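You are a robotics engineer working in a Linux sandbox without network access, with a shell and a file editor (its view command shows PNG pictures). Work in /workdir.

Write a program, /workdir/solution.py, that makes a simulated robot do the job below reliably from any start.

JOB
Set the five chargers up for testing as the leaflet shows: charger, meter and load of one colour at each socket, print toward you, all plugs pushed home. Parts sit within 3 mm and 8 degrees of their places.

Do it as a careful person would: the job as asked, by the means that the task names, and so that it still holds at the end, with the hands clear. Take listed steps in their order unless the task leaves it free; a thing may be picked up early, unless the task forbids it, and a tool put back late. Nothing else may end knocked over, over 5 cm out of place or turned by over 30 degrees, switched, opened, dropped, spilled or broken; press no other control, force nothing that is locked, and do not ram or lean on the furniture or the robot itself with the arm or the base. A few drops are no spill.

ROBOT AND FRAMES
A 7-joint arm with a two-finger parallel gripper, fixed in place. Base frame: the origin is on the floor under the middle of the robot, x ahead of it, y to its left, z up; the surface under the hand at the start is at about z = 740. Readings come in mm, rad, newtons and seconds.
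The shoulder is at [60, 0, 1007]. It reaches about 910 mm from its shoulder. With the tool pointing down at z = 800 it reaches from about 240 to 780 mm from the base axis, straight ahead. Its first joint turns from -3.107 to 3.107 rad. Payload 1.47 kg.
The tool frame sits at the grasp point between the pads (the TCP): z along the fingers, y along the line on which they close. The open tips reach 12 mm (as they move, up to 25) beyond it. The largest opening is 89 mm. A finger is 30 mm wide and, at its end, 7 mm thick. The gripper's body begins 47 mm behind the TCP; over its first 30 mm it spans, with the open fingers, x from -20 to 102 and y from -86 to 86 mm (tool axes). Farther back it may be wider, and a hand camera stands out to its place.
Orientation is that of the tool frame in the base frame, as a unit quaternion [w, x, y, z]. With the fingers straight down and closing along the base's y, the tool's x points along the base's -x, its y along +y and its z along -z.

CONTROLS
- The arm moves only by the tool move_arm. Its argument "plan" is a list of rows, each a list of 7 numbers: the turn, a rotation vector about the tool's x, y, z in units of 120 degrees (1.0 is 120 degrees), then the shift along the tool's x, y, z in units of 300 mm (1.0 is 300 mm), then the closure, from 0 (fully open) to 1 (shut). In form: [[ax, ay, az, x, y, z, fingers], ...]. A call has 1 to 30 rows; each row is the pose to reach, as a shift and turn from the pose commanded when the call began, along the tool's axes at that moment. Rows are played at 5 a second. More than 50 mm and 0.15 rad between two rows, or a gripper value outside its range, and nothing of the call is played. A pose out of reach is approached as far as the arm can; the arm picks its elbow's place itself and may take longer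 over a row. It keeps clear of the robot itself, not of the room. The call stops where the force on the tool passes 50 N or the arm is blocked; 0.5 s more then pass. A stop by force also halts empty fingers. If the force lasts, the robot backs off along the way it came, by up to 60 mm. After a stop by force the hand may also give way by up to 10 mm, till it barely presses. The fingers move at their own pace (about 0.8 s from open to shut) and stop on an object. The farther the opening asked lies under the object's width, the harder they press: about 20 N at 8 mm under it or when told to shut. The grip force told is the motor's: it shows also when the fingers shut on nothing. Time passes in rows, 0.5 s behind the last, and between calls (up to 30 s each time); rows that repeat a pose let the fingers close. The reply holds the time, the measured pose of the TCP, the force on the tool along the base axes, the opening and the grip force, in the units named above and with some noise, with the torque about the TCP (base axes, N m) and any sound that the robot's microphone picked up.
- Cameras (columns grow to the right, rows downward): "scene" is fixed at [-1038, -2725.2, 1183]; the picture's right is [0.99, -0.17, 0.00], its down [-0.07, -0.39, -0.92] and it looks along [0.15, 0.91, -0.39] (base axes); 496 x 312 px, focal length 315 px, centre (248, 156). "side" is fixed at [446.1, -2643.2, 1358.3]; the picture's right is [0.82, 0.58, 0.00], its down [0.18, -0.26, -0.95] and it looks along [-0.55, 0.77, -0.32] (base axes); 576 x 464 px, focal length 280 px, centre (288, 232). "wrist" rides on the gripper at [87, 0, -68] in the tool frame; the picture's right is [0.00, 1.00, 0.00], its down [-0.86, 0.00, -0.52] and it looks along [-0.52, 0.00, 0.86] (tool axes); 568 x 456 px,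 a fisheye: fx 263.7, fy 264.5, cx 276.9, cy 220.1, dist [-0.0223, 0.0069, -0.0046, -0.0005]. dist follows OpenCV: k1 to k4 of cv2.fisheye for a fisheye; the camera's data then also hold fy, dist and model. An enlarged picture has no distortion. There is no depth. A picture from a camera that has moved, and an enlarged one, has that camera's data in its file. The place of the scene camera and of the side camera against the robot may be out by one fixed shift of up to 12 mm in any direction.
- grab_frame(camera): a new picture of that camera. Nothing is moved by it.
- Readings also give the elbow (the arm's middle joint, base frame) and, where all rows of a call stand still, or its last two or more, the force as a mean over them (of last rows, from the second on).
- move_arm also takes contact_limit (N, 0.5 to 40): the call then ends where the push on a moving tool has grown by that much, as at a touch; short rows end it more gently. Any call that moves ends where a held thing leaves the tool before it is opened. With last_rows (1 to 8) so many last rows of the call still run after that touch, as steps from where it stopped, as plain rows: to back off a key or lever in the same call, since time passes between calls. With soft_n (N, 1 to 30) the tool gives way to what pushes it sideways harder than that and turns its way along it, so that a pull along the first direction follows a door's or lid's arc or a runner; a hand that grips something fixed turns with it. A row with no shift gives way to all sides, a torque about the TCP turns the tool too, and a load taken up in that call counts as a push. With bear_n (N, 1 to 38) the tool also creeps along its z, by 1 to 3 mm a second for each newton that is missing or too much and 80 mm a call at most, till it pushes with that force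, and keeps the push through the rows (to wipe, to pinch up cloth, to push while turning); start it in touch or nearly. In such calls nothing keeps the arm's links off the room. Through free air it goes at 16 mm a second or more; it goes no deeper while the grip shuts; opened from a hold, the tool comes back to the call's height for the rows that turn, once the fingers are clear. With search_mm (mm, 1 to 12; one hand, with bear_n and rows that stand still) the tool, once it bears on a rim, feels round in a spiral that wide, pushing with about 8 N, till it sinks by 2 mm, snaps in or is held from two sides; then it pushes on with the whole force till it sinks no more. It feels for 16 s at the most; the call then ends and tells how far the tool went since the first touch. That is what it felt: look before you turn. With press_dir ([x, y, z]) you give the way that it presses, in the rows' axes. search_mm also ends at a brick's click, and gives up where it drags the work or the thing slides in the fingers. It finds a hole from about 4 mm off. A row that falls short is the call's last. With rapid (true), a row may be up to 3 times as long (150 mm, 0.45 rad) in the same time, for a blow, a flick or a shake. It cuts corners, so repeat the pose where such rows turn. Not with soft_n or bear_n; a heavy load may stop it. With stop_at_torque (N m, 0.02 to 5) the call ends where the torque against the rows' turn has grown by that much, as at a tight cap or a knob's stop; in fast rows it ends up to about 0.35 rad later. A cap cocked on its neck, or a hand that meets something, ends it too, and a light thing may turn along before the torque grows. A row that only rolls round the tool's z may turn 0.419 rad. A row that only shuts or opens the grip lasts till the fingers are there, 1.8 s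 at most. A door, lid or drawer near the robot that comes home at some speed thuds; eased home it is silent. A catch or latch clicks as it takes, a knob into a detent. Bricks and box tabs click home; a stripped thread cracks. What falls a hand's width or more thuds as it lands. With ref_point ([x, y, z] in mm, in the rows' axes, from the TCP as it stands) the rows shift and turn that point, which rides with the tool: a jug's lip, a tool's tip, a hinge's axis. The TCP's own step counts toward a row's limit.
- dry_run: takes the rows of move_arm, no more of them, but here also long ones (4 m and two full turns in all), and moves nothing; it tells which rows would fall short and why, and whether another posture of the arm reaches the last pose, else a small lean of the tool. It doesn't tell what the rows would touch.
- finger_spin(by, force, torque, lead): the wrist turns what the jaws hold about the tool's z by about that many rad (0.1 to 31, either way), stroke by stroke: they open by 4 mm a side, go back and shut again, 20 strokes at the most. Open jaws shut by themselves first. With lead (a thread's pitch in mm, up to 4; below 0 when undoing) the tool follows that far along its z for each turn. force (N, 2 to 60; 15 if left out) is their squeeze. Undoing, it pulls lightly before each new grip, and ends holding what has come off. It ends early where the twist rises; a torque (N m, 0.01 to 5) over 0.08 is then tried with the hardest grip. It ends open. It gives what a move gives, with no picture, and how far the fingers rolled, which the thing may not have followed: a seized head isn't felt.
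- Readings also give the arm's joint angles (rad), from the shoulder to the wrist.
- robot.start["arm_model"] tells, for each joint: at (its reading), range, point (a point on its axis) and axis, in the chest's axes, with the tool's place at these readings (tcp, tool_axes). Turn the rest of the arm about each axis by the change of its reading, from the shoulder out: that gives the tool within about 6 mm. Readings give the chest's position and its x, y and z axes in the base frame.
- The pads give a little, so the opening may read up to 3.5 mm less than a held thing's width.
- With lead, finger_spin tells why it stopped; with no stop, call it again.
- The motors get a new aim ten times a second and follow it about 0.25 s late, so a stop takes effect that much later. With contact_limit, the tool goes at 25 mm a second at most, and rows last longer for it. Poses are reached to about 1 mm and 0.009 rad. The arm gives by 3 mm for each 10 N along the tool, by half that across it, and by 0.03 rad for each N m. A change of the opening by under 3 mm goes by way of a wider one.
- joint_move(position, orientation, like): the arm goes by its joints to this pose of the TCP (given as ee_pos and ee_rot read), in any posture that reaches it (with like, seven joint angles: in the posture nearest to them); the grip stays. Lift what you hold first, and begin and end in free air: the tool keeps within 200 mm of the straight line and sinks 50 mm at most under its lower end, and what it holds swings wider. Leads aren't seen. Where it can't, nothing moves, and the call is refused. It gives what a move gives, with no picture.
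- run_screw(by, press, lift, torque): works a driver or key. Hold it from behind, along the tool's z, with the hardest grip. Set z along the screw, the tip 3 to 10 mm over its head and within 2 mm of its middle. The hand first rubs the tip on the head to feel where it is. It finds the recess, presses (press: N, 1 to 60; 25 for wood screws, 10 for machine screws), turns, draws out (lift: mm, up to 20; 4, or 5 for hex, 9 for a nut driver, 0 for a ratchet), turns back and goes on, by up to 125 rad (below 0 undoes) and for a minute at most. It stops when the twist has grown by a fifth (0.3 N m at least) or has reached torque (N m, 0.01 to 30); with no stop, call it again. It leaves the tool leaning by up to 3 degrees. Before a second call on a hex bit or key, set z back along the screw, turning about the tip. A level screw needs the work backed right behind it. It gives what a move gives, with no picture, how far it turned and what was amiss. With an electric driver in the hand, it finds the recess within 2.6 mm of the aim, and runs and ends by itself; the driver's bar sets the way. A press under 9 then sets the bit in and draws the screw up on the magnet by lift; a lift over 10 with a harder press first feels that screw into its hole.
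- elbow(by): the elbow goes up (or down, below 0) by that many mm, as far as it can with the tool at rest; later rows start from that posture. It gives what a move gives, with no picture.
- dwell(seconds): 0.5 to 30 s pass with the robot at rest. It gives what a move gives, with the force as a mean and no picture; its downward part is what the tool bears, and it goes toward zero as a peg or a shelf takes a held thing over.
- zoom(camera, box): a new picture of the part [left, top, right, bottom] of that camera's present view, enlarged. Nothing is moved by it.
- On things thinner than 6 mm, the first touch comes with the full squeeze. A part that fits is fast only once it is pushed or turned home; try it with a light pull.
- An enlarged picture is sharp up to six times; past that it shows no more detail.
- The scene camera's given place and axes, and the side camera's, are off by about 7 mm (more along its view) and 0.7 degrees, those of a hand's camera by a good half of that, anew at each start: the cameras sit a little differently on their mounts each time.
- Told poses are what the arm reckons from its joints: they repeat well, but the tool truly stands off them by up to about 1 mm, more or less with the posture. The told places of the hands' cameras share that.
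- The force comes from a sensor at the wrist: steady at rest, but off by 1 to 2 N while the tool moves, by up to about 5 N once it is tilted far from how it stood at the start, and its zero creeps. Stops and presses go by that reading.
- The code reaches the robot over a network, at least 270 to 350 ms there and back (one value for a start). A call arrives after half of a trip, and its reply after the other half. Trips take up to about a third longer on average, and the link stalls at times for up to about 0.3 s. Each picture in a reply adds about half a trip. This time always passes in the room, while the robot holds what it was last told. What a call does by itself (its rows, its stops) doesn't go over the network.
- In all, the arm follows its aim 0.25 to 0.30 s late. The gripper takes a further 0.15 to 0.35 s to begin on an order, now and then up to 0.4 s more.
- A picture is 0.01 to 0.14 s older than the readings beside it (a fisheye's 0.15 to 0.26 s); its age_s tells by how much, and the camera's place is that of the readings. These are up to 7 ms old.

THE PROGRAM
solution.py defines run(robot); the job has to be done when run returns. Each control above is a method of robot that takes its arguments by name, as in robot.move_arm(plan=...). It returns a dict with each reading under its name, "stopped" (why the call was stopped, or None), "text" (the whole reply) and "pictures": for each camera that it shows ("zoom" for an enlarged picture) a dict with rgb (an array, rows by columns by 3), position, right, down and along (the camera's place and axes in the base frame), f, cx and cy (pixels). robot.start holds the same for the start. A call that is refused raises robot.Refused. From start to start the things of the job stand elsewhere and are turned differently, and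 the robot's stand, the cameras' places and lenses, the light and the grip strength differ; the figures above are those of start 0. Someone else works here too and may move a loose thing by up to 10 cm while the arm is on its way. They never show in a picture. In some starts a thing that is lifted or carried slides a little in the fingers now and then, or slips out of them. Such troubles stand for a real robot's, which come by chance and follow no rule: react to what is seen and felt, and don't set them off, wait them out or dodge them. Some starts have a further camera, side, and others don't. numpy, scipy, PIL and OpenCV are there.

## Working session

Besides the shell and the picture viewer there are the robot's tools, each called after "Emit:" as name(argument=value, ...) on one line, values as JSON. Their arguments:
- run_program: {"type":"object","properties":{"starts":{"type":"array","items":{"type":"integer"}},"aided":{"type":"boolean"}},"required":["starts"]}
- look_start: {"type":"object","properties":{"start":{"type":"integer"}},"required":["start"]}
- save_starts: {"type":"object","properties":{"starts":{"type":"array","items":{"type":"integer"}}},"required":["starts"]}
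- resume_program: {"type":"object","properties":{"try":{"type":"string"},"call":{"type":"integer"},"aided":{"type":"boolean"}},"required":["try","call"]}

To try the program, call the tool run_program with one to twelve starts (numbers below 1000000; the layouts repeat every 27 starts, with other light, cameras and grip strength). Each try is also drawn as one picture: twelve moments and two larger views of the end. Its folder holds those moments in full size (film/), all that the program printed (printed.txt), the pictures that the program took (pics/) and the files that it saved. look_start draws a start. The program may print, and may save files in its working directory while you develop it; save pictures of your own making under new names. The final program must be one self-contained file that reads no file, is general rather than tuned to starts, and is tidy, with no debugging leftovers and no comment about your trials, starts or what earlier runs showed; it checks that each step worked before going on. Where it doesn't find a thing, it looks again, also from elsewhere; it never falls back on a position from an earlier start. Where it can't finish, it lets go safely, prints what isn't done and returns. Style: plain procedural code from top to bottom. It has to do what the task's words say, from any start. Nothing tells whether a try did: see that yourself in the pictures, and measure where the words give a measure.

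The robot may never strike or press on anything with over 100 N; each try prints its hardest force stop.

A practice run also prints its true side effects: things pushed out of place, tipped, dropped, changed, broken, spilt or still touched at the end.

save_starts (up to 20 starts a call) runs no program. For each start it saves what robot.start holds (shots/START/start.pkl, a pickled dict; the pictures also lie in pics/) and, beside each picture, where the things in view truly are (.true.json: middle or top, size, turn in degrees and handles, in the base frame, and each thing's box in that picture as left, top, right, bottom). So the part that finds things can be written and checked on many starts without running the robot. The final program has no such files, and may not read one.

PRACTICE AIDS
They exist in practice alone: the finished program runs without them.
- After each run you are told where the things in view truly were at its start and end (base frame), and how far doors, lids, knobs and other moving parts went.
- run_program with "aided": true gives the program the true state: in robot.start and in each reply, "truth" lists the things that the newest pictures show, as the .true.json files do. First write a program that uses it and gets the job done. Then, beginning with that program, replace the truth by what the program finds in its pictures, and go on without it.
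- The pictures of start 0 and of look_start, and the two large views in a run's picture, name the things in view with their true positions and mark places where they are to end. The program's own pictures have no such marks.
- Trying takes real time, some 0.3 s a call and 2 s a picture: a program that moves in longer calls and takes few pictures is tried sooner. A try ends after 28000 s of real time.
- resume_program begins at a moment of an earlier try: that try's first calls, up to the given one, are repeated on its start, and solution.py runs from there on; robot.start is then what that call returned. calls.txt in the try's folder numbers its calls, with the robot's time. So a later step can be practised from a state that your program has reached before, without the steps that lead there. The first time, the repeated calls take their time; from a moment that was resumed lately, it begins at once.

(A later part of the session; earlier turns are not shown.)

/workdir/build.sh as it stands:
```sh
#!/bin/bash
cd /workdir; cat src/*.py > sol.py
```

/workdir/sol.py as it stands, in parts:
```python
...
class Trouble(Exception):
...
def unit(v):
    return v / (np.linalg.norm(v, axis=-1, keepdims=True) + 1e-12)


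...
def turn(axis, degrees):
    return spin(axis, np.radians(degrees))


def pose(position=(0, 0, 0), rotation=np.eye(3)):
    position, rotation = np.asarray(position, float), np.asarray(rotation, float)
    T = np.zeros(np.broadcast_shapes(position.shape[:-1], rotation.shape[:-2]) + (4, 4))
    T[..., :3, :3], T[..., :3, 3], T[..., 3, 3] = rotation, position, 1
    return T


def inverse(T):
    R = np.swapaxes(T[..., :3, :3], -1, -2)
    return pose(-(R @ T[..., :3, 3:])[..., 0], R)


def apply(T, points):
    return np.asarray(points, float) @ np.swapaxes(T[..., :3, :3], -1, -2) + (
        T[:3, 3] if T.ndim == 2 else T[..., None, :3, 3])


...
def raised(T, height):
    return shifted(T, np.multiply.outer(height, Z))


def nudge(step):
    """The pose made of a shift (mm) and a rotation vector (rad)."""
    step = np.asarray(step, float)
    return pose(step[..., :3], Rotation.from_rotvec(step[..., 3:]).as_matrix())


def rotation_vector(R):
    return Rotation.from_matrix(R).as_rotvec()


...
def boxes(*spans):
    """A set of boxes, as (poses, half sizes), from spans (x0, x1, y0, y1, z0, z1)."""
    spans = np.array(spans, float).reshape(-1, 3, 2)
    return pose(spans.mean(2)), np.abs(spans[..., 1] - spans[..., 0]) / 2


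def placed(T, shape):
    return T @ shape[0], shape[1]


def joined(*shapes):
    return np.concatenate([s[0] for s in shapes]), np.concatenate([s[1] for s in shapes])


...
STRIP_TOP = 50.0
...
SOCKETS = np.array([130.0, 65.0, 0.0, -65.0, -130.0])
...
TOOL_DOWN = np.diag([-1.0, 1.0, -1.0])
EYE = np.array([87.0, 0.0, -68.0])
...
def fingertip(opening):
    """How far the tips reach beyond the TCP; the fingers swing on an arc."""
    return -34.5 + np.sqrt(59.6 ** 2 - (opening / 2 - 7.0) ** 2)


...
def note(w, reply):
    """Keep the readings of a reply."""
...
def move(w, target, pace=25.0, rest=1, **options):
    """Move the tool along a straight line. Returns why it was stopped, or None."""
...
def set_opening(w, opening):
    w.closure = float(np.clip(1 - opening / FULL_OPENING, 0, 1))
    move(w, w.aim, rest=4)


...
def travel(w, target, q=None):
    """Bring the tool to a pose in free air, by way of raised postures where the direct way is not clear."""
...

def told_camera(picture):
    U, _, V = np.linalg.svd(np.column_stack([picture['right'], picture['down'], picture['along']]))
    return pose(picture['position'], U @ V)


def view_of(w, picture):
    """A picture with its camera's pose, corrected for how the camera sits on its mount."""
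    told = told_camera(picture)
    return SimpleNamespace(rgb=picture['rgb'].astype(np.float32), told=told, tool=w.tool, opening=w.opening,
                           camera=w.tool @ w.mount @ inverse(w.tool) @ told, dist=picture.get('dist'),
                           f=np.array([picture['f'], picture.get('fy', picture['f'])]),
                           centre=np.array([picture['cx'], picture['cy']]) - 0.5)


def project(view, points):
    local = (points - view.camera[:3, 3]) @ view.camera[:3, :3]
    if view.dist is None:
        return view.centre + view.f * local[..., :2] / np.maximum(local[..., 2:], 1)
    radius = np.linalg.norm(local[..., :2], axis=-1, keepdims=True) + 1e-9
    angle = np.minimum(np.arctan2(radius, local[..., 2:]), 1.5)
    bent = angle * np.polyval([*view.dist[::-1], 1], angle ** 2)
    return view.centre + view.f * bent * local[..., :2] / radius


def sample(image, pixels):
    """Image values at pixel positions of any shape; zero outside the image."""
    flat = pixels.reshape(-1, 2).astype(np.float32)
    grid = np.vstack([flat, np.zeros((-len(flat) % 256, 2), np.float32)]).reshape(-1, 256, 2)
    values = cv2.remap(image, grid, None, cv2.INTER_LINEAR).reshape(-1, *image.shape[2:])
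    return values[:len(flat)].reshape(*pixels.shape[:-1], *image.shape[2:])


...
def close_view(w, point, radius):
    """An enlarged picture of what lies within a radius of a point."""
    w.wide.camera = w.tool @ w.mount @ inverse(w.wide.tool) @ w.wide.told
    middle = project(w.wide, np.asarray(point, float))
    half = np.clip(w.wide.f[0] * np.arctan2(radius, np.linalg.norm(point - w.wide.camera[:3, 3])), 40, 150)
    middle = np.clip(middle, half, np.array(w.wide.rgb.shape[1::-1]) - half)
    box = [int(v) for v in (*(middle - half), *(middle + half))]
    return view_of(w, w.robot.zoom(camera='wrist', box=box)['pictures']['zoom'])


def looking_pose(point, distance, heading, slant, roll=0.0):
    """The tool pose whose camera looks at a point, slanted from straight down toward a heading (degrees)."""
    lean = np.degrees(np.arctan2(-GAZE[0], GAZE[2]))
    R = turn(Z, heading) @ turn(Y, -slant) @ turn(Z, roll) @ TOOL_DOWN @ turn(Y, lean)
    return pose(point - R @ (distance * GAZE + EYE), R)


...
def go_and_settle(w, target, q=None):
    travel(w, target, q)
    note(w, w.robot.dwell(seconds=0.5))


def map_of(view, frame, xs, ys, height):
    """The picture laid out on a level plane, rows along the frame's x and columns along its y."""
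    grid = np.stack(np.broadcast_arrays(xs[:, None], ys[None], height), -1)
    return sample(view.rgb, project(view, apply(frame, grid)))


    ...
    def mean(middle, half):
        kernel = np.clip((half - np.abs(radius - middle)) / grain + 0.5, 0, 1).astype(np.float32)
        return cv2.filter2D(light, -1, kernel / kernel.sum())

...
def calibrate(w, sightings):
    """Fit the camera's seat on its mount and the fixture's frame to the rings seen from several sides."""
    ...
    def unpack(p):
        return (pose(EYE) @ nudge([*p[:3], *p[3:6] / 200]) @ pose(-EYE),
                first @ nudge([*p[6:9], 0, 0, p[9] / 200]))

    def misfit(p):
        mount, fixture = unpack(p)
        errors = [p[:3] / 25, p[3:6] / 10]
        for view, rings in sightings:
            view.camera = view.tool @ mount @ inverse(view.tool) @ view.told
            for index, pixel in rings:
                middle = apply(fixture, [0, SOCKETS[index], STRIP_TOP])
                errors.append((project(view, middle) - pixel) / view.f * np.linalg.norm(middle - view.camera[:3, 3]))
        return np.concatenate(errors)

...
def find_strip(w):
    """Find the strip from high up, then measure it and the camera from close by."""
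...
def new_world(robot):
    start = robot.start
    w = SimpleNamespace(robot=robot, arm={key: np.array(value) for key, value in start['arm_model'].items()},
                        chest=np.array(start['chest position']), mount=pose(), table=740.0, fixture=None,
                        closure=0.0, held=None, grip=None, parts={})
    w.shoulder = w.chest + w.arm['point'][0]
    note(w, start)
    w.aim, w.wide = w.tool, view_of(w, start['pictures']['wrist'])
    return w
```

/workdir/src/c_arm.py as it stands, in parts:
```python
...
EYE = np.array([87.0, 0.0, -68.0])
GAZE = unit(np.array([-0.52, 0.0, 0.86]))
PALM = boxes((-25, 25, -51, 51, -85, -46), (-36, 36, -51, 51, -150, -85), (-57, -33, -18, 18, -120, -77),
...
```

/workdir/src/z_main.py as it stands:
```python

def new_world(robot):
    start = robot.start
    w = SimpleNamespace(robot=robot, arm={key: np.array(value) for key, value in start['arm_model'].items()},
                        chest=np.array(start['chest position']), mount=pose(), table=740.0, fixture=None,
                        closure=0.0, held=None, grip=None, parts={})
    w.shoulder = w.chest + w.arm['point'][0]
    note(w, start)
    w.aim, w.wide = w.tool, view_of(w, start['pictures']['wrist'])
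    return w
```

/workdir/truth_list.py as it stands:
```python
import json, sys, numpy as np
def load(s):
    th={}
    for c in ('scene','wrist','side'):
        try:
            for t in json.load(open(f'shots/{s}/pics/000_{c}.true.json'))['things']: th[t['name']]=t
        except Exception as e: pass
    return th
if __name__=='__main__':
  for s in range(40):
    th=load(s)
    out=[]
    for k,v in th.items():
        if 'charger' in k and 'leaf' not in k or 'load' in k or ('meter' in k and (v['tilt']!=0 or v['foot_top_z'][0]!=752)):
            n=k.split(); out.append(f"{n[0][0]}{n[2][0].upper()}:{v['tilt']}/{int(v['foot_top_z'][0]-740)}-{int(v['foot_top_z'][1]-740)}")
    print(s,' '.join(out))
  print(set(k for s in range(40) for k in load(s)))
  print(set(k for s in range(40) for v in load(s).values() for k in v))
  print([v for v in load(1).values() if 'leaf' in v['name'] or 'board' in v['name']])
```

```bash
cd /workdir; cat > t4.py <<'E'
from sol import *
import pickle
np.set_printoptions(suppress=True,precision=3,linewidth=170)
w,views=pickle.load(open('runs/009_start0/d.pkl','rb'))
for v in [s[0] for s in w.sightings]+views[:6]:
    C=inverse(v.tool)@v.told; print(C[:3,3],C[:3,2],v.f,v.centre)
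for v,rings in w.sightings:
    print([((project(v,apply(w.fixture,[0,SOCKETS[i],STRIP_TOP]))-p)/v.f*230).round(2).tolist() for i,p in rings])
# top maps at the heights of the holders
xs=np.arange(-260,140,.5); 
def mp(v,h,ys): return map_of(v,w.fixture,xs,ys,h)
L=np.hstack([np.median([np.where(m.sum(2,keepdims=True)>0,m,np.nan) for m in [mp(v,h,ys) for v in vs]][:1],0) for vs,h,ys in ((views[0:1],29,np.arange(150,420,.5)),(views[2:3],29,np.arange(150,420,.5)))])
cv2.imwrite('v/a.png',np.nan_to_num(L)[:,:,::-1].astype(np.uint8))
E
python3 t4.py; cat runs/009_start0/calls.txt | head -24 | tr '\n' ';'
```

```text
[ 86.613   0.796 -69.086] [-0.518 -0.     0.855] [469.1 469.1] [287.2 287.6]
[ 86.211   0.577 -69.341] [-0.517 -0.     0.856] [466.2 466.2] [285.8 288.9]
[ 85.868   0.72  -68.838] [-0.517  0.     0.856] [466.2 466.2] [285.8 288.9]
[ 85.772  -0.555 -69.069] [-0.516  0.     0.857] [466.2 466.2] [288.4 288.9]
[ 87.431   0.433 -69.021] [-0.519 -0.001  0.855] [466.2 466.2] [285.8 288.9]
[ 87.036   0.812 -69.144] [-0.518  0.     0.856] [466.2 466.2] [288.4 288.9]
[ 87.034  -0.841 -69.2  ] [-0.518  0.001  0.856] [466.2 466.2] [285.8 287.6]
[ 87.47   -0.336 -68.851] [-0.518  0.002  0.856] [466.2 466.2] [285.8 288.9]
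[ 87.171   0.862 -69.252] [-0.516 -0.     0.856] [507.4 507.4] [284.5 306.7]
[ 86.14    0.355 -69.21 ] [-0.517 -0.     0.856] [508.4 508.4] [289.9 304.2]
[ 87.209   0.774 -69.062] [-0.517 -0.     0.856] [510.9 510.9] [285.9 304.2]
[ 86.175   0.289 -69.402] [-0.517 -0.001  0.856] [509.3 509.3] [287.4 302.8]
[ 87.098   0.955 -69.216] [-0.518 -0.     0.855] [511.9 511.9] [285.9 301.5]
[ 85.732   0.129 -69.539] [-0.516  0.001  0.856] [505.8 505.8] [285.9 304. ]
[[0.14, 0.02], [-0.1, -0.04], [-0.22, -0.09]]
[[1.42, -0.13], [1.3, -0.16], [1.21, -0.2]]
[[-1.03, -0.2], [-1.36, -0.22], [-1.66, -0.24]]
[[0.18, 0.18], [0.17, 0.61], [0.08, 0.81]]
[[-0.06, 1.08], [-0.11, 0.78], [-0.08, 0.27]]
[[0.22, 0.11], [-0.02, 0.09], [-0.13, 0.08]]
[[-0.19, -0.14], [-0.02, -0.11], [0.35, -0.18]]
[[-0.39, -0.28], [0.02, -0.25], [0.15, -0.32]]
1 1.7 s joint_move;2 3.0 s dwell;3 3.3 s grab_frame;4 10.9 s joint_move;5 12.2 s dwell;6 12.4 s zoom;7 19.8 s joint_move;8 21.1 s dwell;9 21.3 s zoom;10 28.6 s joint_move;11 29.9 s dwell;12 30.2 s zoom;13 32.7 s joint_move;14 33.9 s dwell;15 34.2 s zoom;16 39.5 s joint_move;17 40.8 s dwell;18 41.1 s zoom;19 47.6 s joint_move;20 48.9 s dwell;21 49.1 s zoom;22 53.0 s joint_move;23 54.3 s dwell;24 54.5 s zoom;
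```

```bash
cd /workdir; cat > t4.py <<'E'
from sol import *
import pickle,copy
np.set_printoptions(suppress=True,precision=3,linewidth=170)
w,views=pickle.load(open('runs/009_start0/d.pkl','rb'))
C=np.array([inverse(v.tool)@v.told for v in [s[0] for s in w.sightings]+views]); C0=pose(C[:,:3,3].mean(0),Rotation.from_matrix(C[:,:3,:3]).mean().as_matrix()); print(C0)
for v in [s[0] for s in w.sightings]+views[:8]:
    print((v.told[:3,3]-(v.tool@C0)[:3,3]),rotation_vector(v.told[:3,:3]@(v.tool@C0)[:3,:3].T)*1000,v.tool[:3,3])
for mode in range(3):
    S=copy.deepcopy(w.sightings)
    for v,_ in S:
        if mode==1: v.told=v.tool@C0
        if mode==2: R=v.told[:3,:3]@C0[:3,:3].T; v.tool=pose(v.tool[:3,3],R); v.told=v.tool@C0
    print(mode,calibrate(w,S),w.fixture[:3,3],apply(w.mount,EYE)-EYE)
    print([((project(v,apply(w.fixture,[0,SOCKETS[i],STRIP_TOP]))-p)/v.f*230).round(2).tolist() for v,r in S for i,p in r[1:2]])
E
python3 t4.py
```

```text
[[ -0.     -0.856  -0.517  86.609]
 [  1.     -0.     -0.      0.419]
 [  0.     -0.517   0.856 -69.197]
 [  0.      0.      0.      1.   ]]
[-0.025  0.378 -0.107] [ 0.133 -0.932 -0.443] [490.6 -68.8 922.6]
[0.387 0.159 0.17 ] [-0.182  0.063  0.295] [456.5  20.8 916.2]
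[ 0.761  0.304 -0.311] [0.525 0.507 0.253] [ 456.8 -159.   916.1]
[ 1.103  0.657 -0.13 ] [-1.373  1.594 -0.512] [491.5 -40.  919. ]
[-0.129  0.813 -0.172] [-2.315  0.239  0.393] [491.6 -97.9 918.9]
[-0.407  0.393  0.142] [ 0.442 -0.375 -0.295] [525.4 -68.7 919.6]
[0.994 0.881 0.049] [-1.267  1.315  0.65 ] [512.5 -77.5 921. ]
[ 0.399  1.1   -0.249] [-2.134 -0.602 -0.082] [512.3 -60.2 921.4]
[0.107 0.701 0.115] [ 1.056 -0.014 -1.01 ] [389.  261.4 920.1]
[ 0.398  0.253 -0.037] [ 0.088 -0.051  0.089] [379.9 216.5 919.9]
[ 0.001  0.707 -0.069] [-0.08  -0.354 -0.44 ] [518.4 262.2 919.9]
[0.431 0.191 0.157] [-0.848 -0.249 -0.758] [510.  215.8 919.8]
[0.224 0.686 0.074] [-1.353 -0.141  1.103] [337.8  62.4 919.8]
[0.881 0.362 0.249] [0.006 1.441 0.476] [330.   16.2 919.4]
[0.05  0.664 0.156] [-0.865  0.433 -1.35 ] [ 338.1 -138.1  919.4]
[0.593 0.111 0.056] [-0.102  0.631  1.125] [ 330.  -184.   919.3]
0 0.5650165444835354 [503.459 -64.4   741.011] [-2.63  -0.031  0.037]
[[-0.1, -0.04], [1.3, -0.16], [-1.36, -0.22], [0.17, 0.61], [-0.11, 0.78], [-0.02, 0.09], [-0.02, -0.11], [0.02, -0.25]]
1 0.5356689509655048 [503.032 -64.87  739.504] [-2.836 -0.755  1.527]
[[-0.01, 0.04], [1.14, -0.29], [-1.26, -0.11], [0.06, 0.44], [-0.33, 0.91], [0.19, 0.05], [-0.04, -0.07], [0.13, -0.31]]
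2 0.5359255767737094 [502.989 -65.024 739.265] [-2.746 -0.733  1.777]
[[-0.03, -0.06], [1.15, -0.26], [-1.34, -0.12], [0.04, 0.55], [-0.23, 0.76], [0.12, 0.09], [0.02, -0.11], [0.1, -0.22]]
```

```bash
cd /workdir; python3 - <<'E'
s=open('src/d_cam.py').read()
a=s.index('def told_camera'); b=s.index('def project')
s=s[:a]+'''def view_of(w, picture):
    """A picture with the poses of the tool and of the camera, as it truly sits on its mount."""
    U, _, V = np.linalg.svd(np.column_stack([picture['right'], picture['down'], picture['along']]))
    tool = pose(w.tool[:3, 3], U @ V @ MOUNT[:3, :3].T)
    return SimpleNamespace(rgb=picture['rgb'].astype(np.float32), tool=tool, camera=tool @ w.mount,
                           opening=w.opening, dist=picture.get('dist'), joints=w.joints,
                           f=np.array([picture['f'], picture.get('fy', picture['f'])]),
                           centre=np.array([picture['cx'], picture['cy']]) - 0.5)


'''+s[b:]
s=s.replace("w.wide.camera = w.tool @ w.mount @ inverse(w.wide.tool) @ w.wide.told\n    middle = project(w.wide,","lens = SimpleNamespace(**{**vars(w.wide), 'camera': w.tool @ w.mount})\n    middle = project(lens,").replace("np.linalg.norm(point - w.wide.camera[:3, 3])), 40, 150)","np.linalg.norm(point - lens.camera[:3, 3])), 40, 150)")
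s=s.replace("""        return (pose(EYE) @ nudge([*p[:3], *p[3:6] / 200]) @ pose(-EYE),
                first @ nudge([*p[6:9], 0, 0, p[9] / 200]))""","""        return MOUNT @ nudge([*p[:3], *p[3:6] / 200]), first @ nudge([*p[6:9], 0, 0, p[9] / 200])""")
s=s.replace("view.camera = view.tool @ mount @ inverse(view.tool) @ view.told","view.camera = view.tool @ mount")
open('src/d_cam.py','w').write(s)
s=open('src/c_arm.py').read()
s=s.replace("GAZE = unit(np.array([-0.52, 0.0, 0.86]))","GAZE = unit(np.array([-0.5173, 0.0, 0.8558]))\nMOUNT = pose(EYE, np.column_stack([Y, np.cross(GAZE, Y), GAZE]))")
open('src/c_arm.py','w').write(s)
s=open('src/z_main.py').read()
s=s.replace("mount=pose()","mount=MOUNT")
open('src/z_main.py','w').write(s)
E
./build.sh; cat > t4.py <<'E'
from sol import *
import pickle,copy
np.set_printoptions(suppress=True,precision=3,linewidth=170)
w,views=pickle.load(open('runs/009_start0/d.pkl','rb'))
for v in [s[0] for s in w.sightings]+views: v.tool=pose(v.tool[:3,3],v.told[:3,:3]@MOUNT[:3,:3].T)
print(calibrate(w,w.sightings),w.fixture[:3,3],w.mount[:3,3])
for v in views: v.camera=v.tool@w.mount
def panel(vs,h,x0,x1,y0,y1,g=.33):
    xs=np.arange(x0,x1,g); ys=np.arange(y0,y1,g)
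    ms=np.array([map_of(v,w.fixture,xs,ys,h) for v in vs]); ok=(ms.sum(3,keepdims=True)>0)
    im=(ms.sum(0)/np.maximum(ok.sum(0),1))[:,:,::-1]; im=np.clip(im*1.8,0,255).astype(np.uint8).copy()
    for x in range(int(np.ceil(x0/20))*20,x1,20): r=int((x-x0)/g); cv2.line(im,(0,r),(im.shape[1],r),(0,160,200),1); cv2.putText(im,str(x),(0,r-2),0,.35,(0,255,255))
    for y in range(int(np.ceil(y0/20))*20,y1,20): c=int((y-y0)/g); cv2.line(im,(c,0),(c,im.shape[0]),(0,160,200),1); cv2.putText(im,str(y),(c+1,10),0,.35,(0,255,255))
    return im
cv2.imwrite('v/a.png',np.hstack([panel(views[0:4],29,-200,90,190,420),panel(views[8:12],24,-200,90,-420,-190)]))
cv2.imwrite('v/b.png',np.vstack([panel(views[4:8],24,-185,-115,-190,190),panel([s[0] for s in w.sightings[:3]],50,-55,55,-190,190)]))
E
python3 t4.py
```

```text
0.5358514413242015 [502.988 -65.024 739.262] [ 83.902  -0.364 -67.394]
```

View /workdir/v/a.png

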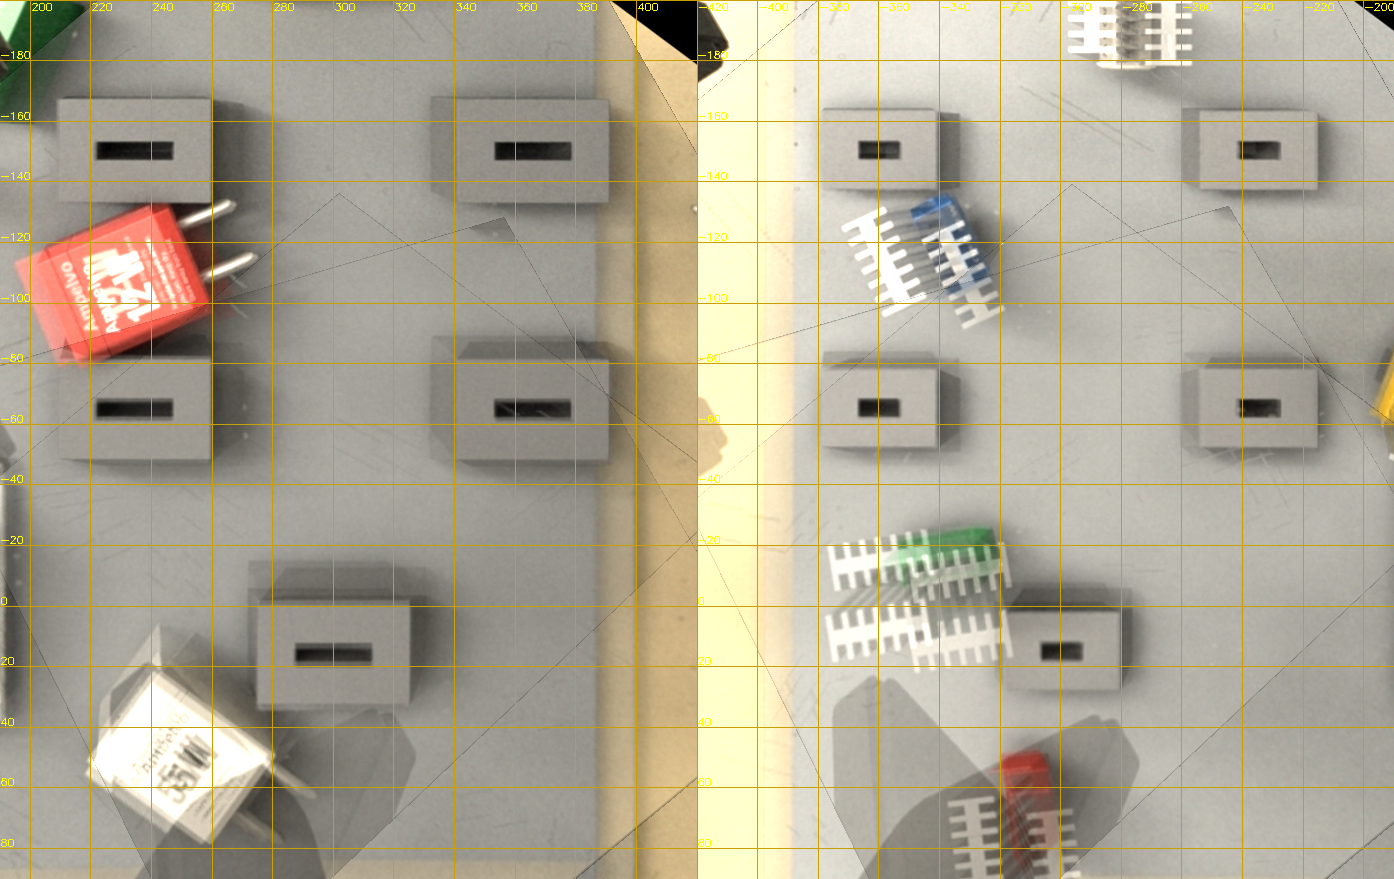

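View /workdir/v/b.png

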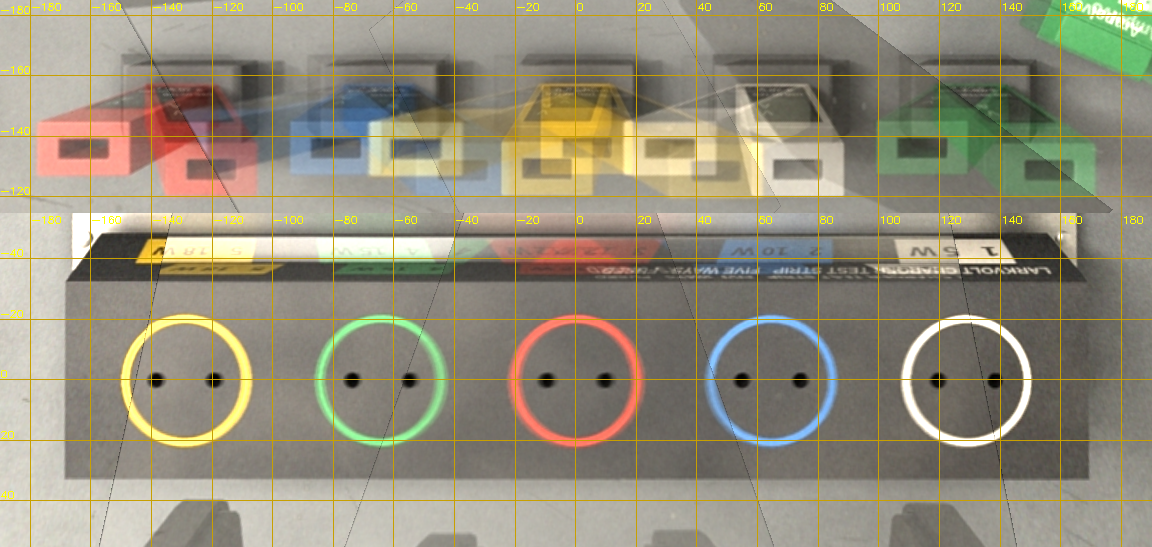

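```bash
cd /workdir; cat > t4.py <<'E'
import sol
from sol import *
import pickle,copy
np.set_printoptions(suppress=True,precision=3,linewidth=170)
w,views=pickle.load(open('runs/009_start0/d.pkl','rb'))
for v in [s[0] for s in w.sightings]+views: v.tool=pose(v.tool[:3,3],v.told[:3,:3]@MOUNT[:3,:3].T)
for pitch in (65,64.5,63.5,64):
    sol.SOCKETS[:]=pitch*np.array([2,1,0,-1,-2])
    print(pitch,calibrate(w,w.sightings),w.fixture[:3,3],w.mount[:3,3])
print([((project(v,apply(w.fixture,[0,SOCKETS[i],STRIP_TOP]))-p)/v.f*230).round(2).tolist() for v,r in w.sightings for i,p in r[1:2]])
for v in views: v.camera=v.tool@w.mount
def prof(vs,h,p0,p1,half):
    out=[]
    for v in vs:
        t=np.arange(0,np.linalg.norm(np.subtract(p1,p0)),.1); d=unit(np.subtract(p1,p0)*1.); n=np.array([-d[1],d[0]])
        P=np.array(p0)+t[:,None,None]*d+np.linspace(-half,half,9)[None,:,None]*n
        s=sample(v.rgb,project(v,apply(w.fixture,np.concatenate([P,np.full(P.shape[:2]+(1,),h)],-1)))).mean((1,2))
        if s.min()<=0: continue
        g=np.abs(ndimage.gaussian_filter1d(s,4,order=1)); pk=[i for i in range(5,len(g)-5) if g[i]==g[max(0,i-12):i+12].max() and g[i]>.25]
        out.append([round(float((np.array(p0)+t[i]*d)@np.abs(d)),1) for i in pk])
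    return out
for c in ((-150,235),(-150,365),(-65,365),(15,300)):
    print(c,'x',prof(views[:4],29,(c[0]-24,c[1]),(c[0]+24,c[1]),5)[:2],'y',prof(views[:4],29,(c[0],c[1]-32),(c[0],c[1]+32),1.5)[:2])
for c in ((-150,-235),(-150,-360),(-65,-235),(15,-300)):
    print(c,'x',prof(views[8:12],24,(c[0]-20,c[1]),(c[0]+20,c[1]),4)[:2],'y',prof(views[8:12],24,(c[0],c[1]-26),(c[0],c[1]+26),1.5)[:2])
print('meterholder',prof(views[4:8],24,(-160,-30),(-160,30),1.5),prof(views[4:8],24,(-175,16),(-125,16),1.5))
print('board',prof(views,8,(-110,370),(-110,420),5),prof(views,8,(-110,-420),(-110,-370),5),prof(views,8,(60,330),(130,330),5),prof(views,8,(-240,-60),(-190,-60),5))
S=[s[0] for s in w.sightings]
print('strip',prof(S,50,(-50,32),(50,32),5)[:4],prof(S,50,(25,150),(25,190),3)[:3],prof(S,50,(0,-30),(0,30),.5)[:3],prof(S,12,(-55,32),(-30,32),5)[:3])
E
python3 t4.py
```

```text
65 0.5358514413242015 [502.988 -65.024 739.262] [ 83.902  -0.364 -67.394]
64.5 0.26932514572556904 [502.919 -65.037 739.419] [ 82.216  -0.292 -66.833]
63.5 0.2922954883258237 [502.801 -65.082 740.066] [ 79.263  -0.433 -66.431]
64 0.08407529119044493 [502.861 -65.046 739.729] [ 80.701  -0.3   -66.655]
[[0.01, -0.0], [-0.11, -0.07], [0.01, 0.04], [-0.08, -0.01], [-0.1, 0.09], [0.15, -0.0], [0.04, 0.05], [0.06, -0.09]]
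(-150, 235) x [[-169.5, -166.7, -152.8, -147.1, -136.0, -133.2, -131.3], [-170.8, -166.9, -153.0, -150.7, -147.0, -133.1, -128.3]] y [[210.7, 222.6, 225.7, 245.2, 247.9, 260.2], [205.2, 210.2, 222.5, 226.0, 228.4, 230.4, 232.5, 238.9, 247.7, 260.1, 262.6, 266.0]]
(-150, 365) x [[-170.1, -166.6, -152.8, -147.0, -133.0, -128.9], [-170.3, -166.8, -152.8, -150.4, -146.9, -133.1, -127.3]] y [[341.0, 352.6, 362.9, 367.5, 370.1, 377.8, 383.0, 390.1, 394.5], [340.0, 352.4, 359.6, 370.0, 373.7, 377.6, 389.5, 392.1, 394.7]]
(-65, 365) x [[-87.6, -82.0, -68.0, -65.3, -62.0, -48.5, -45.5], [-87.9, -82.0, -68.0, -62.1, -43.9]] y [[352.5, 357.3, 377.7, 390.0, 393.3], [333.6, 339.9, 352.4, 357.4, 366.8, 372.8, 377.5, 384.6, 389.5, 392.7, 395.4]]
(15, 300) x [[-2.1, 11.9, 17.9, 31.7, 35.4], [-2.3, 11.8, 17.7, 31.3]] y [[268.9, 272.9, 275.3, 287.6, 291.2, 294.0, 296.0, 298.1, 312.8, 325.0, 328.8, 330.6], [271.8, 274.9, 280.3, 283.0, 284.3, 287.5, 291.4, 312.5, 324.8, 326.9, 328.9]]
(-150, -235) x [[-167.7, -165.7, -162.5, -152.8, -149.7, -146.9, -137.1, -134.1], [-167.5, -163.0, -153.2, -147.3, -137.5, -134.3]] y [[-258.7, -254.9, -253.2, -241.3, -235.6, -232.9, -227.9, -215.9, -213.4, -210.9], [-255.0, -242.9, -236.8, -233.0, -229.4, -217.5, -214.9, -211.5]]
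(-150, -360) x [[-166.5, -162.3, -152.7, -147.0, -137.1, -134.3, -130.9], [-169.1, -166.5, -163.0, -153.3, -147.3, -137.6, -133.6]] y [[-385.3, -381.7, -379.5, -377.0, -371.0, -365.1, -356.7, -351.6, -344.0, -339.6, -334.6], [-384.0, -382.0, -379.4, -366.6, -363.8, -355.4, -353.1, -341.2, -337.0]]
(-65, -235) x [[-82.5, -78.5, -68.6, -62.7, -53.1], [-84.4, -81.5, -79.1, -69.2, -63.3, -53.8, -50.3]] y [[-258.5, -255.3, -253.4, -247.9, -241.4, -237.5, -227.9, -224.9, -216.0, -211.9, -209.9], [-255.1, -242.8, -233.3, -229.5, -223.0, -217.5, -215.4, -212.5]]
(15, -300) x [[-3.8, 0.7, 7.6, 10.7, 16.6, 26.0, 29.8], [0.1, 5.5, 10.0, 15.8, 25.5, 27.1]] y [[-322.2, -319.5, -317.9, -305.9, -301.8, -292.3, -286.1, -280.3, -276.3], [-323.1, -321.2, -318.1, -316.2, -307.1, -293.8, -281.9, -279.9, -275.3]]
meterholder [[-26.7, -22.9, -6.1, -2.2, 11.8, 15.1, 20.7], [-26.9, -17.9, -12.8, -10.9, -9.3, -6.7, 9.8, 11.5, 19.1, 23.5], [-23.5, -17.9, -11.3, -8.5, 11.2, 18.5, 21.6, 23.4, 25.4, 28.9], [-28.6, -26.5, -20.6, -13.1, -11.2, -7.0, 16.6, 19.2, 22.8, 27.4, 29.4]] [[-171.3, -169.0, -165.5, -163.5, -160.2, -155.8, -153.2, -151.2, -145.2, -137.8, -134.9, -130.4, -128.1], [-167.3, -163.8, -158.2, -156.0, -152.6, -145.3, -138.1, -134.0], [-173.6, -169.1, -165.3, -163.4, -154.6, -151.3, -148.7, -145.1, -127.8], [-172.2, -170.3, -164.3, -155.8, -153.8, -148.7, -145.5, -132.0, -127.8]]
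board [[399.1, 405.0, 408.0], [398.8, 403.6]] [[-403.5, -398.9, -376.9, -374.6, -370.8], [-405.6, -404.2, -402.7, -399.6]] [[103.6], [104.4, 107.2], [104.1]] [[-237.9, -233.4, -204.6, -201.7], [-220.4, -214.9], [-221.5, -218.2, -215.6]]
strip [[-46.8, -41.3, -38.5, -34.2, 31.9, 34.5, 43.2], [-48.0, -36.7, -34.7, -32.1, 32.0], [-41.9, -38.9, -32.0, 34.7, 41.5], [-41.4, -38.5, -31.8, -27.0, 35.0, 42.5]] [[168.0], [167.8, 183.2]] [[-28.8, -21.3, -18.9, -14.7, -11.9, -7.1, 2.2, 7.1, 12.0, 18.7, 21.3], [-24.5, -21.5, -18.7, -11.6, -6.8, 7.4, 12.2, 18.7, 21.3, 26.0], [-29.0, -23.5, -21.4, -18.7, -16.1, -12.0, -7.1, 6.9, 11.8, 18.5, 21.3, 25.4]] [[-47.8, -44.6, -41.2, -34.9, -31.5], [-46.9, -40.8, -31.1], [-45.4, -41.3, -34.8, -31.4]]
```

```bash
cd /workdir; cat > src/b_models.py <<'E'

# ---------------------------------------------------------------- the equipment

STRIP_TOP = 50.0
RING_RADIUS = 20.0
SOCKETS = 64.0 * np.array([2, 1, 0, -1, -2])
HOLDERS = {'charger': [(-150, 235), (-150, 365), (-65, 235), (-65, 365), (15, 300)],
           'meter': [(-150, y) for y in (130, 65, 0, -65, -130)],
           'load': [(-150, -235), (-150, -360), (-65, -235), (-65, -360), (15, -300)]}
HOLDER_SIZE = {'charger': (17, 25, 29), 'meter': (13, 19, 22), 'load': (13, 19, 22)}
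BOARD = boxes((-215, 105, -400, 400, 0, 8))
STRIP = boxes((-32, 32, -168, 168, 8, STRIP_TOP), (-42, 42, -180, 180, 8, 14))
BLOCKS = boxes(*[(x - a, x + a, y - b, y + b, 8, top)
                 for kind, (a, b, top) in HOLDER_SIZE.items() for x, y in HOLDERS[kind]])
FIXTURE = joined(BOARD, STRIP, BLOCKS, boxes((-160, -140, -150, 150, 8, 72),
                (140, 400, -400, 400, 0, 130), (200, 400, -400, 400, 0, 270)))

def obstacles(w):
    table = boxes((-1500, 1500, -1500, 1500, w.table - 100, w.table))
    return table if w.fixture is None else joined(table, placed(w.fixture, FIXTURE))

E
./build.sh; cat > solution.py <<'E'
import sys; sys.path.insert(0,'/workdir')
from sol import *
import pickle
from truth_list import load
def run(robot):
    np.set_printoptions(suppress=True,precision=1,linewidth=170)
    w=new_world(robot)
    find_strip(w); print(w.fixture[:3,3],w.mount[:3,3])
    th=load(5); views={}
    F=w.fixture; RG=F[:3,:3]@turn(Z,-90)
    def st(tag): print(tag,(inverse(F)@w.tool)[:3,3],w.force,np.array(w.reply['moment']).round(2).tolist(),w.opening,w.squeeze,w.reply['stopped'],w.reply.get('sound',''))
    def extra():
        for l in w.reply['text'].split('\n'):
            if not l.startswith(('t:','ee_','force','moment','width','gripper_f','joint','elbow','chest')): print('   >',l)
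    base=50
    for name,H,plug,wid,depth,off in (('red wall charger',46,19,36,30,0),('red usb meter',50,10,24,30,0),('red test load',38,10,30,22,1.5)):
        t=th[name]; top=np.array([*t['centre'][:2],t['foot_top_z'][1]]); print(name,t['yaw'])
        if 'load' not in name:
            l=apply(inverse(F),top); c=min(HOLDERS['charger']+HOLDERS['meter'],key=lambda h:np.hypot(h[0]-l[0],h[1]-l[1])); top=apply(F,[*c,l[2]])
        yaw=t['yaw'] if 'load' in name else -45
        for k,(hd,sl) in enumerate(((yaw+90,45),(yaw+30,40),(yaw+150,40),(yaw+90,0))):
            try: go_and_settle(w,looking_pose(top-20*Z,190,hd,sl)); views[name+str(k)]=close_view(w,top-25*Z,42)
            except Trouble as e: print(e)
        R=turn(Z,yaw+90)@TOOL_DOWN
        G=pose(top+Z*(fingertip(wid)-depth),R)
        travel(w,raised(G,90)); set_opening(w,wid+16); move(w,G,rest=2); st('at')
        set_opening(w,0); st('closed'); move(w,raised(G,20),pace=5); st('lift'); move(w,raised(G,130)); note(w,robot.dwell(seconds=.5)); st('up')
        views[name+'hand']=close_view(w,apply(w.tool,[0,0,25]),45)
        goal=pose(apply(F,[off,0,base+H+fingertip(wid)-depth]),F[:3,:3]@TOOL_DOWN)
        travel(w,raised(goal,plug+50)); move(w,raised(goal,plug+6),rest=4); st('hover'); print(w.joints)
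        views[name+'hover']=close_view(w,apply(w.tool,[0,0,35]),50)
        if off==0:
          for h in np.arange(plug+1,-9,-2.):
            move(w,raised(goal,h),rest=3); st('h%.0f'%h); extra()
            if w.force[2]>30: break
        else:
            move(w,raised(goal,0),pace=2,contact_limit=4); st('touch'); extra()
            note(w,robot.move_arm(plan=[[0,0,0,0,0,0,1.]]*3,bear_n=20,search_mm=4)); w.aim=w.tool; st('search'); extra(); print(w.reply['t'])
        views[name+'in']=close_view(w,apply(w.tool,[0,0,35]),50)
        move(w,raised(goal,0),rest=3); st('rest'); move(w,raised(goal,2),rest=3); st('pull'); move(w,raised(goal,0),rest=3)
        set_opening(w,wid+14); move(w,raised(goal,100)); base+=H
    for k,(hd,sl) in enumerate(((45,60),(10,55),(80,55))):
        try: p=apply(F,[0,0,120]); go_and_settle(w,looking_pose(p,250,hd,sl)); views['end'+str(k)]=close_view(w,p,80)
        except Trouble as e: print(e)
    w.robot=None; pickle.dump((w,views),open('d.pkl','wb'))
E
```

```text
(no output)
```

Emit:
run_program(starts=[5])

```text
start 5: the program crashed; ended at 50 s after 28 calls; force stops 0; side effects: none; picture: runs/010_start5/film.png
truly, at the start (base frame, mm): white wall charger middle [259.0, 655.0, 760.0], turned -43.0 degrees; red wall charger middle [190.0, 501.0, 782.0], turned -45.0 degrees; green wall charger middle [184.0, 419.0, 760.0], turned -83.0 degrees; white usb meter middle [250.0, 320.0, 782.0], turned -45.0 degrees; blue usb meter middle [342.0, 228.0, 782.0], turned -45.0 degrees; red usb meter middle [387.0, 182.0, 782.0], turned -45.0 degrees; green usb meter middle [204.0, 366.0, 782.0], turned -45.0 degrees; yellow usb meter middle [296.0, 274.0, 782.0], turned -45.0 degrees; white test load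 middle [433.0, 33.0, 764.0], turned -101.0 degrees; blue test load middle [561.0, -42.0, 764.0], turned 20.0 degrees; red test load middle [614.0, 125.0, 772.0], turned -19.0 degrees; green test load middle [616.0, -19.0, 764.0], turned 73.0 degrees; yellow test load middle [522.0, 168.0, 776.0], turned -45.0 degrees; black test strip middle [402.0, 380.0, 769.0], turned -45.0 degrees; grey test board middle [363.0, 342.0, 754.0], turned -45.0 degrees
truly, at the end (base frame, mm): white wall charger middle [259.0, 655.0, 760.0], turned -43.0 degrees; red wall charger middle [190.0, 501.0, 782.0], turned -45.0 degrees; green wall charger middle [184.0, 419.0, 760.0], turned -83.0 degrees; yellow wall charger middle [-30.0, 553.0, 752.0], turned 95.0 degrees; white usb meter middle [250.0, 320.0, 782.0], turned -45.0 degrees; blue usb meter middle [342.0, 228.0, 782.0], turned -45.0 degrees; red usb meter middle [387.0, 182.0, 782.0], turned -45.0 degrees; green usb meter middle [204.0, 366.0, 782.0], turned -45.0 degrees; yellow usb meter middle [296.0, 274.0, 782.0], turned -45.0 degrees; white test load middle [433.0, 33.0, 764.0], turned -101.0 degrees; red test load middle [614.0, 125.0, 772.0], turned -19.0 degrees; black test strip middle [402.0, 380.0, 769.0], turned -45.0 degrees; grey test board middle [363.0, 342.0, 754.0], turned -45.0 degrees; charger test leaflet middle [585.0, 597.0, 873.0], turned -39.0 degrees; mailer front wall middle [381.0, 459.0, 559.0], turned to 0.0 degrees (shut 90.0, open 0.0)
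truly, parts that move: mailer front wall turns from 90 (shut) to 0 (open) degrees: 0 at the start, 0 to 0 on the way, 0 at the end
strip 0 0.3874446
calib 0.07703590432848795 [3, 3, 3, 3, 3, 3, 3, 3]
[401.6 380.2 740.4] [ 84.4   1.4 -68.2]
Traceback (most recent call last):
  File "solution.py", line 17, in run
    t=th[name]; top=np.array([*t['centre'][:2],t['foot_top_z'][1]]); print(name,t['yaw'])
      ~~^^^^^^
KeyError: 'red wall charger'
```

```bash
cd /workdir; sed -i "s#f'shots/#f'/workdir/shots/#" truth_list.py
```

```text
(no output)
```

Emit:
run_program(starts=[5])

```text
start 5: the program crashed; ended at 257 s after 137 calls; force stops 0; side effects: none; picture: runs/011_start5/film.png
truly, at the start (base frame, mm): white wall charger middle [259.0, 655.0, 760.0], turned -43.0 degrees; red wall charger middle [190.0, 501.0, 782.0], turned -45.0 degrees; green wall charger middle [184.0, 419.0, 760.0], turned -83.0 degrees; white usb meter middle [250.0, 320.0, 782.0], turned -45.0 degrees; blue usb meter middle [342.0, 228.0, 782.0], turned -45.0 degrees; red usb meter middle [387.0, 182.0, 782.0], turned -45.0 degrees; green usb meter middle [204.0, 366.0, 782.0], turned -45.0 degrees; yellow usb meter middle [296.0, 274.0, 782.0], turned -45.0 degrees; white test load middle [433.0, 33.0, 764.0], turned -101.0 degrees; blue test load middle [561.0, -42.0, 764.0], turned 20.0 degrees; red test load middle [614.0, 125.0, 772.0], turned -19.0 degrees; green test load middle [616.0, -19.0, 764.0], turned 73.0 degrees; yellow test load middle [522.0, 168.0, 776.0], turned -45.0 degrees; black test strip middle [402.0, 380.0, 769.0], turned -45.0 degrees; grey test board middle [363.0, 342.0, 754.0], turned -45.0 degrees
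truly, at the end (base frame, mm): red wall charger middle [402.0, 381.0, 804.0], turned -45.0 degrees; green wall charger middle [184.0, 419.0, 760.0], turned -83.0 degrees; white usb meter middle [250.0, 320.0, 782.0], turned -45.0 degrees; blue usb meter middle [342.0, 228.0, 782.0], turned -45.0 degrees; red usb meter middle [402.0, 381.0, 856.0], turned -45.0 degrees; green usb meter middle [204.0, 366.0, 782.0], turned -45.0 degrees; yellow usb meter middle [296.0, 274.0, 782.0], turned -45.0 degrees; red test load middle [513.0, 227.0, 759.0], turned 116.0 degrees; green test load middle [616.0, -19.0, 764.0], turned 73.0 degrees; yellow test load middle [522.0, 168.0, 776.0], turned -45.0 degrees; black test strip middle [402.0, 381.0, 769.0], turned -45.0 degrees; grey test board middle [363.0, 342.0, 754.0], turned -45.0 degrees; charger test leaflet middle [585.0, 597.0, 873.0], turned -39.0 degrees; mailer front wall middle [381.0, 459.0, 559.0], turned to 0.0 degrees (shut 90.0, open 0.0)
truly, parts that move: mailer front wall turns from 90 (shut) to 0 (open) degrees: 0 at the start, 0 to 0 on the way, 0 at the end
-0.01] 24.0 27.5 None 
hover [  0.1   0.3 156.9] [-0.1 -0.2 -0.3] [0.02, -0.01, 0.0] 24.0 27.1 None 
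[-0.2  0.5  1.2  2.  -0.5  1.1 -2.7]
h11 [ -0.   -0.1 152.3] [-0.1 -0.2 -0.1] [0.02, -0.01, 0.0] 24.0 28.5 None 
   > mean force: [-0.04, -0.13, -0.1]
h9 [  0.  -0. 150.] [-0.2 -0.2 -0.1] [0.02, -0.01, -0.01] 24.0 27.4 None 
   > mean force: [-0.13, -0.16, -0.19]
h7 [ -0.1   0.1 148. ] [-0.2 -0.2 -0.1] [0.03, -0.02, 0.0] 24.0 27.6 None 
   > mean force: [-0.1, -0.12, -0.04]
h5 [ -0.    0.2 145.9] [ 0.  -0.2 -0.1] [0.02, 0.01, 0.0] 24.0 27.5 None 
   > mean force: [-0.05, -0.19, -0.13]
h3 [ -0.1   0.1 143.8] [-0.1 -0.2  0. ] [0.02, -0.01, 0.0] 24.0 27.7 None 
   > mean force: [-0.05, -0.15, -0.06]
h1 [  0.3   0.1 142.4] [ 0.  -0.1  2. ] [0.02, -0.01, 0.0] 24.0 27.1 None 
   > mean force: [-0.08, -0.28, 1.73]
h-1 [ -0.1   0.4 141.6] [-0.7 -0.4  3.2] [0.01, 0.02, 0.0] 24.0 28.0 None 
   > mean force: [-0.6, -0.36, 3.23]
   > heard: snap
h-3 [  0.1   0.5 141.6] [-1.1 -1.6  7.2] [-0.07, 0.08, 0.0] 24.0 28.0 None 
   > mean force: [-1.0, -1.59, 7.21]
h-5 [  0.3   0.6 141.6] [-1.9 -2.8 11.4] [-0.17, 0.14, 0.0] 24.0 27.7 None 
   > mean force: [-1.91, -2.84, 11.36]
h-7 [  0.4   0.6 141.6] [-3.2 -3.4 15.2] [-0.21, 0.22, 0.0] 24.0 27.8 None 
   > mean force: [-3.35, -3.29, 15.22]
rest [  0.2   0.6 141.6] [-0.7 -0.8  3.3] [-0.02, 0.03, 0.0] 24.0 27.8 None 
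pull [ -0.    0.5 141.6] [-0.2 -0.1 -2.6] [0.02, 0.0, 0.0] 24.0 28.2 None 
red test load -19.0
at [ -30.9 -330.5   59. ] [-0.1 -0.1 -0.1] [0.01, -0.01, 0.0] 46.0 0.0 None 
closed [ -30.9 -330.5   59.4] [-0.1 -0.3  0.5] [0.0, 0.0, -0.01] 27.9 27.5 None 
lift [ -30.6 -330.3   78.5] [ 0.   0.  -0.3] [0.01, 0.01, 0.0] 27.9 27.7 None 
up [ -30.4 -330.5  188.3] [ 0.2 -0.3 -0.1] [0.03, 0.04, -0.01] 27.9 27.9 None 
Traceback (most recent call last):
  File "solution.py", line 30, in run
    travel(w,raised(goal,plug+50)); move(w,raised(goal,plug+6),rest=4); st('hover'); print(w.joints)
    ~~~~~~^^^^^^^^^^^^^^^^^^^^^^^^
  File "/workdir/sol.py", line 360, in travel
    swing(w, stop)
    ~~~~~^^^^^^^^^
  File "/workdir/sol.py", line 338, in swing
    raise Trouble(f"a move was stopped: {reply['stopped']}")
sol.Trouble: a move was stopped: the held thing left the tool; the commanded pose is now the measured one
```

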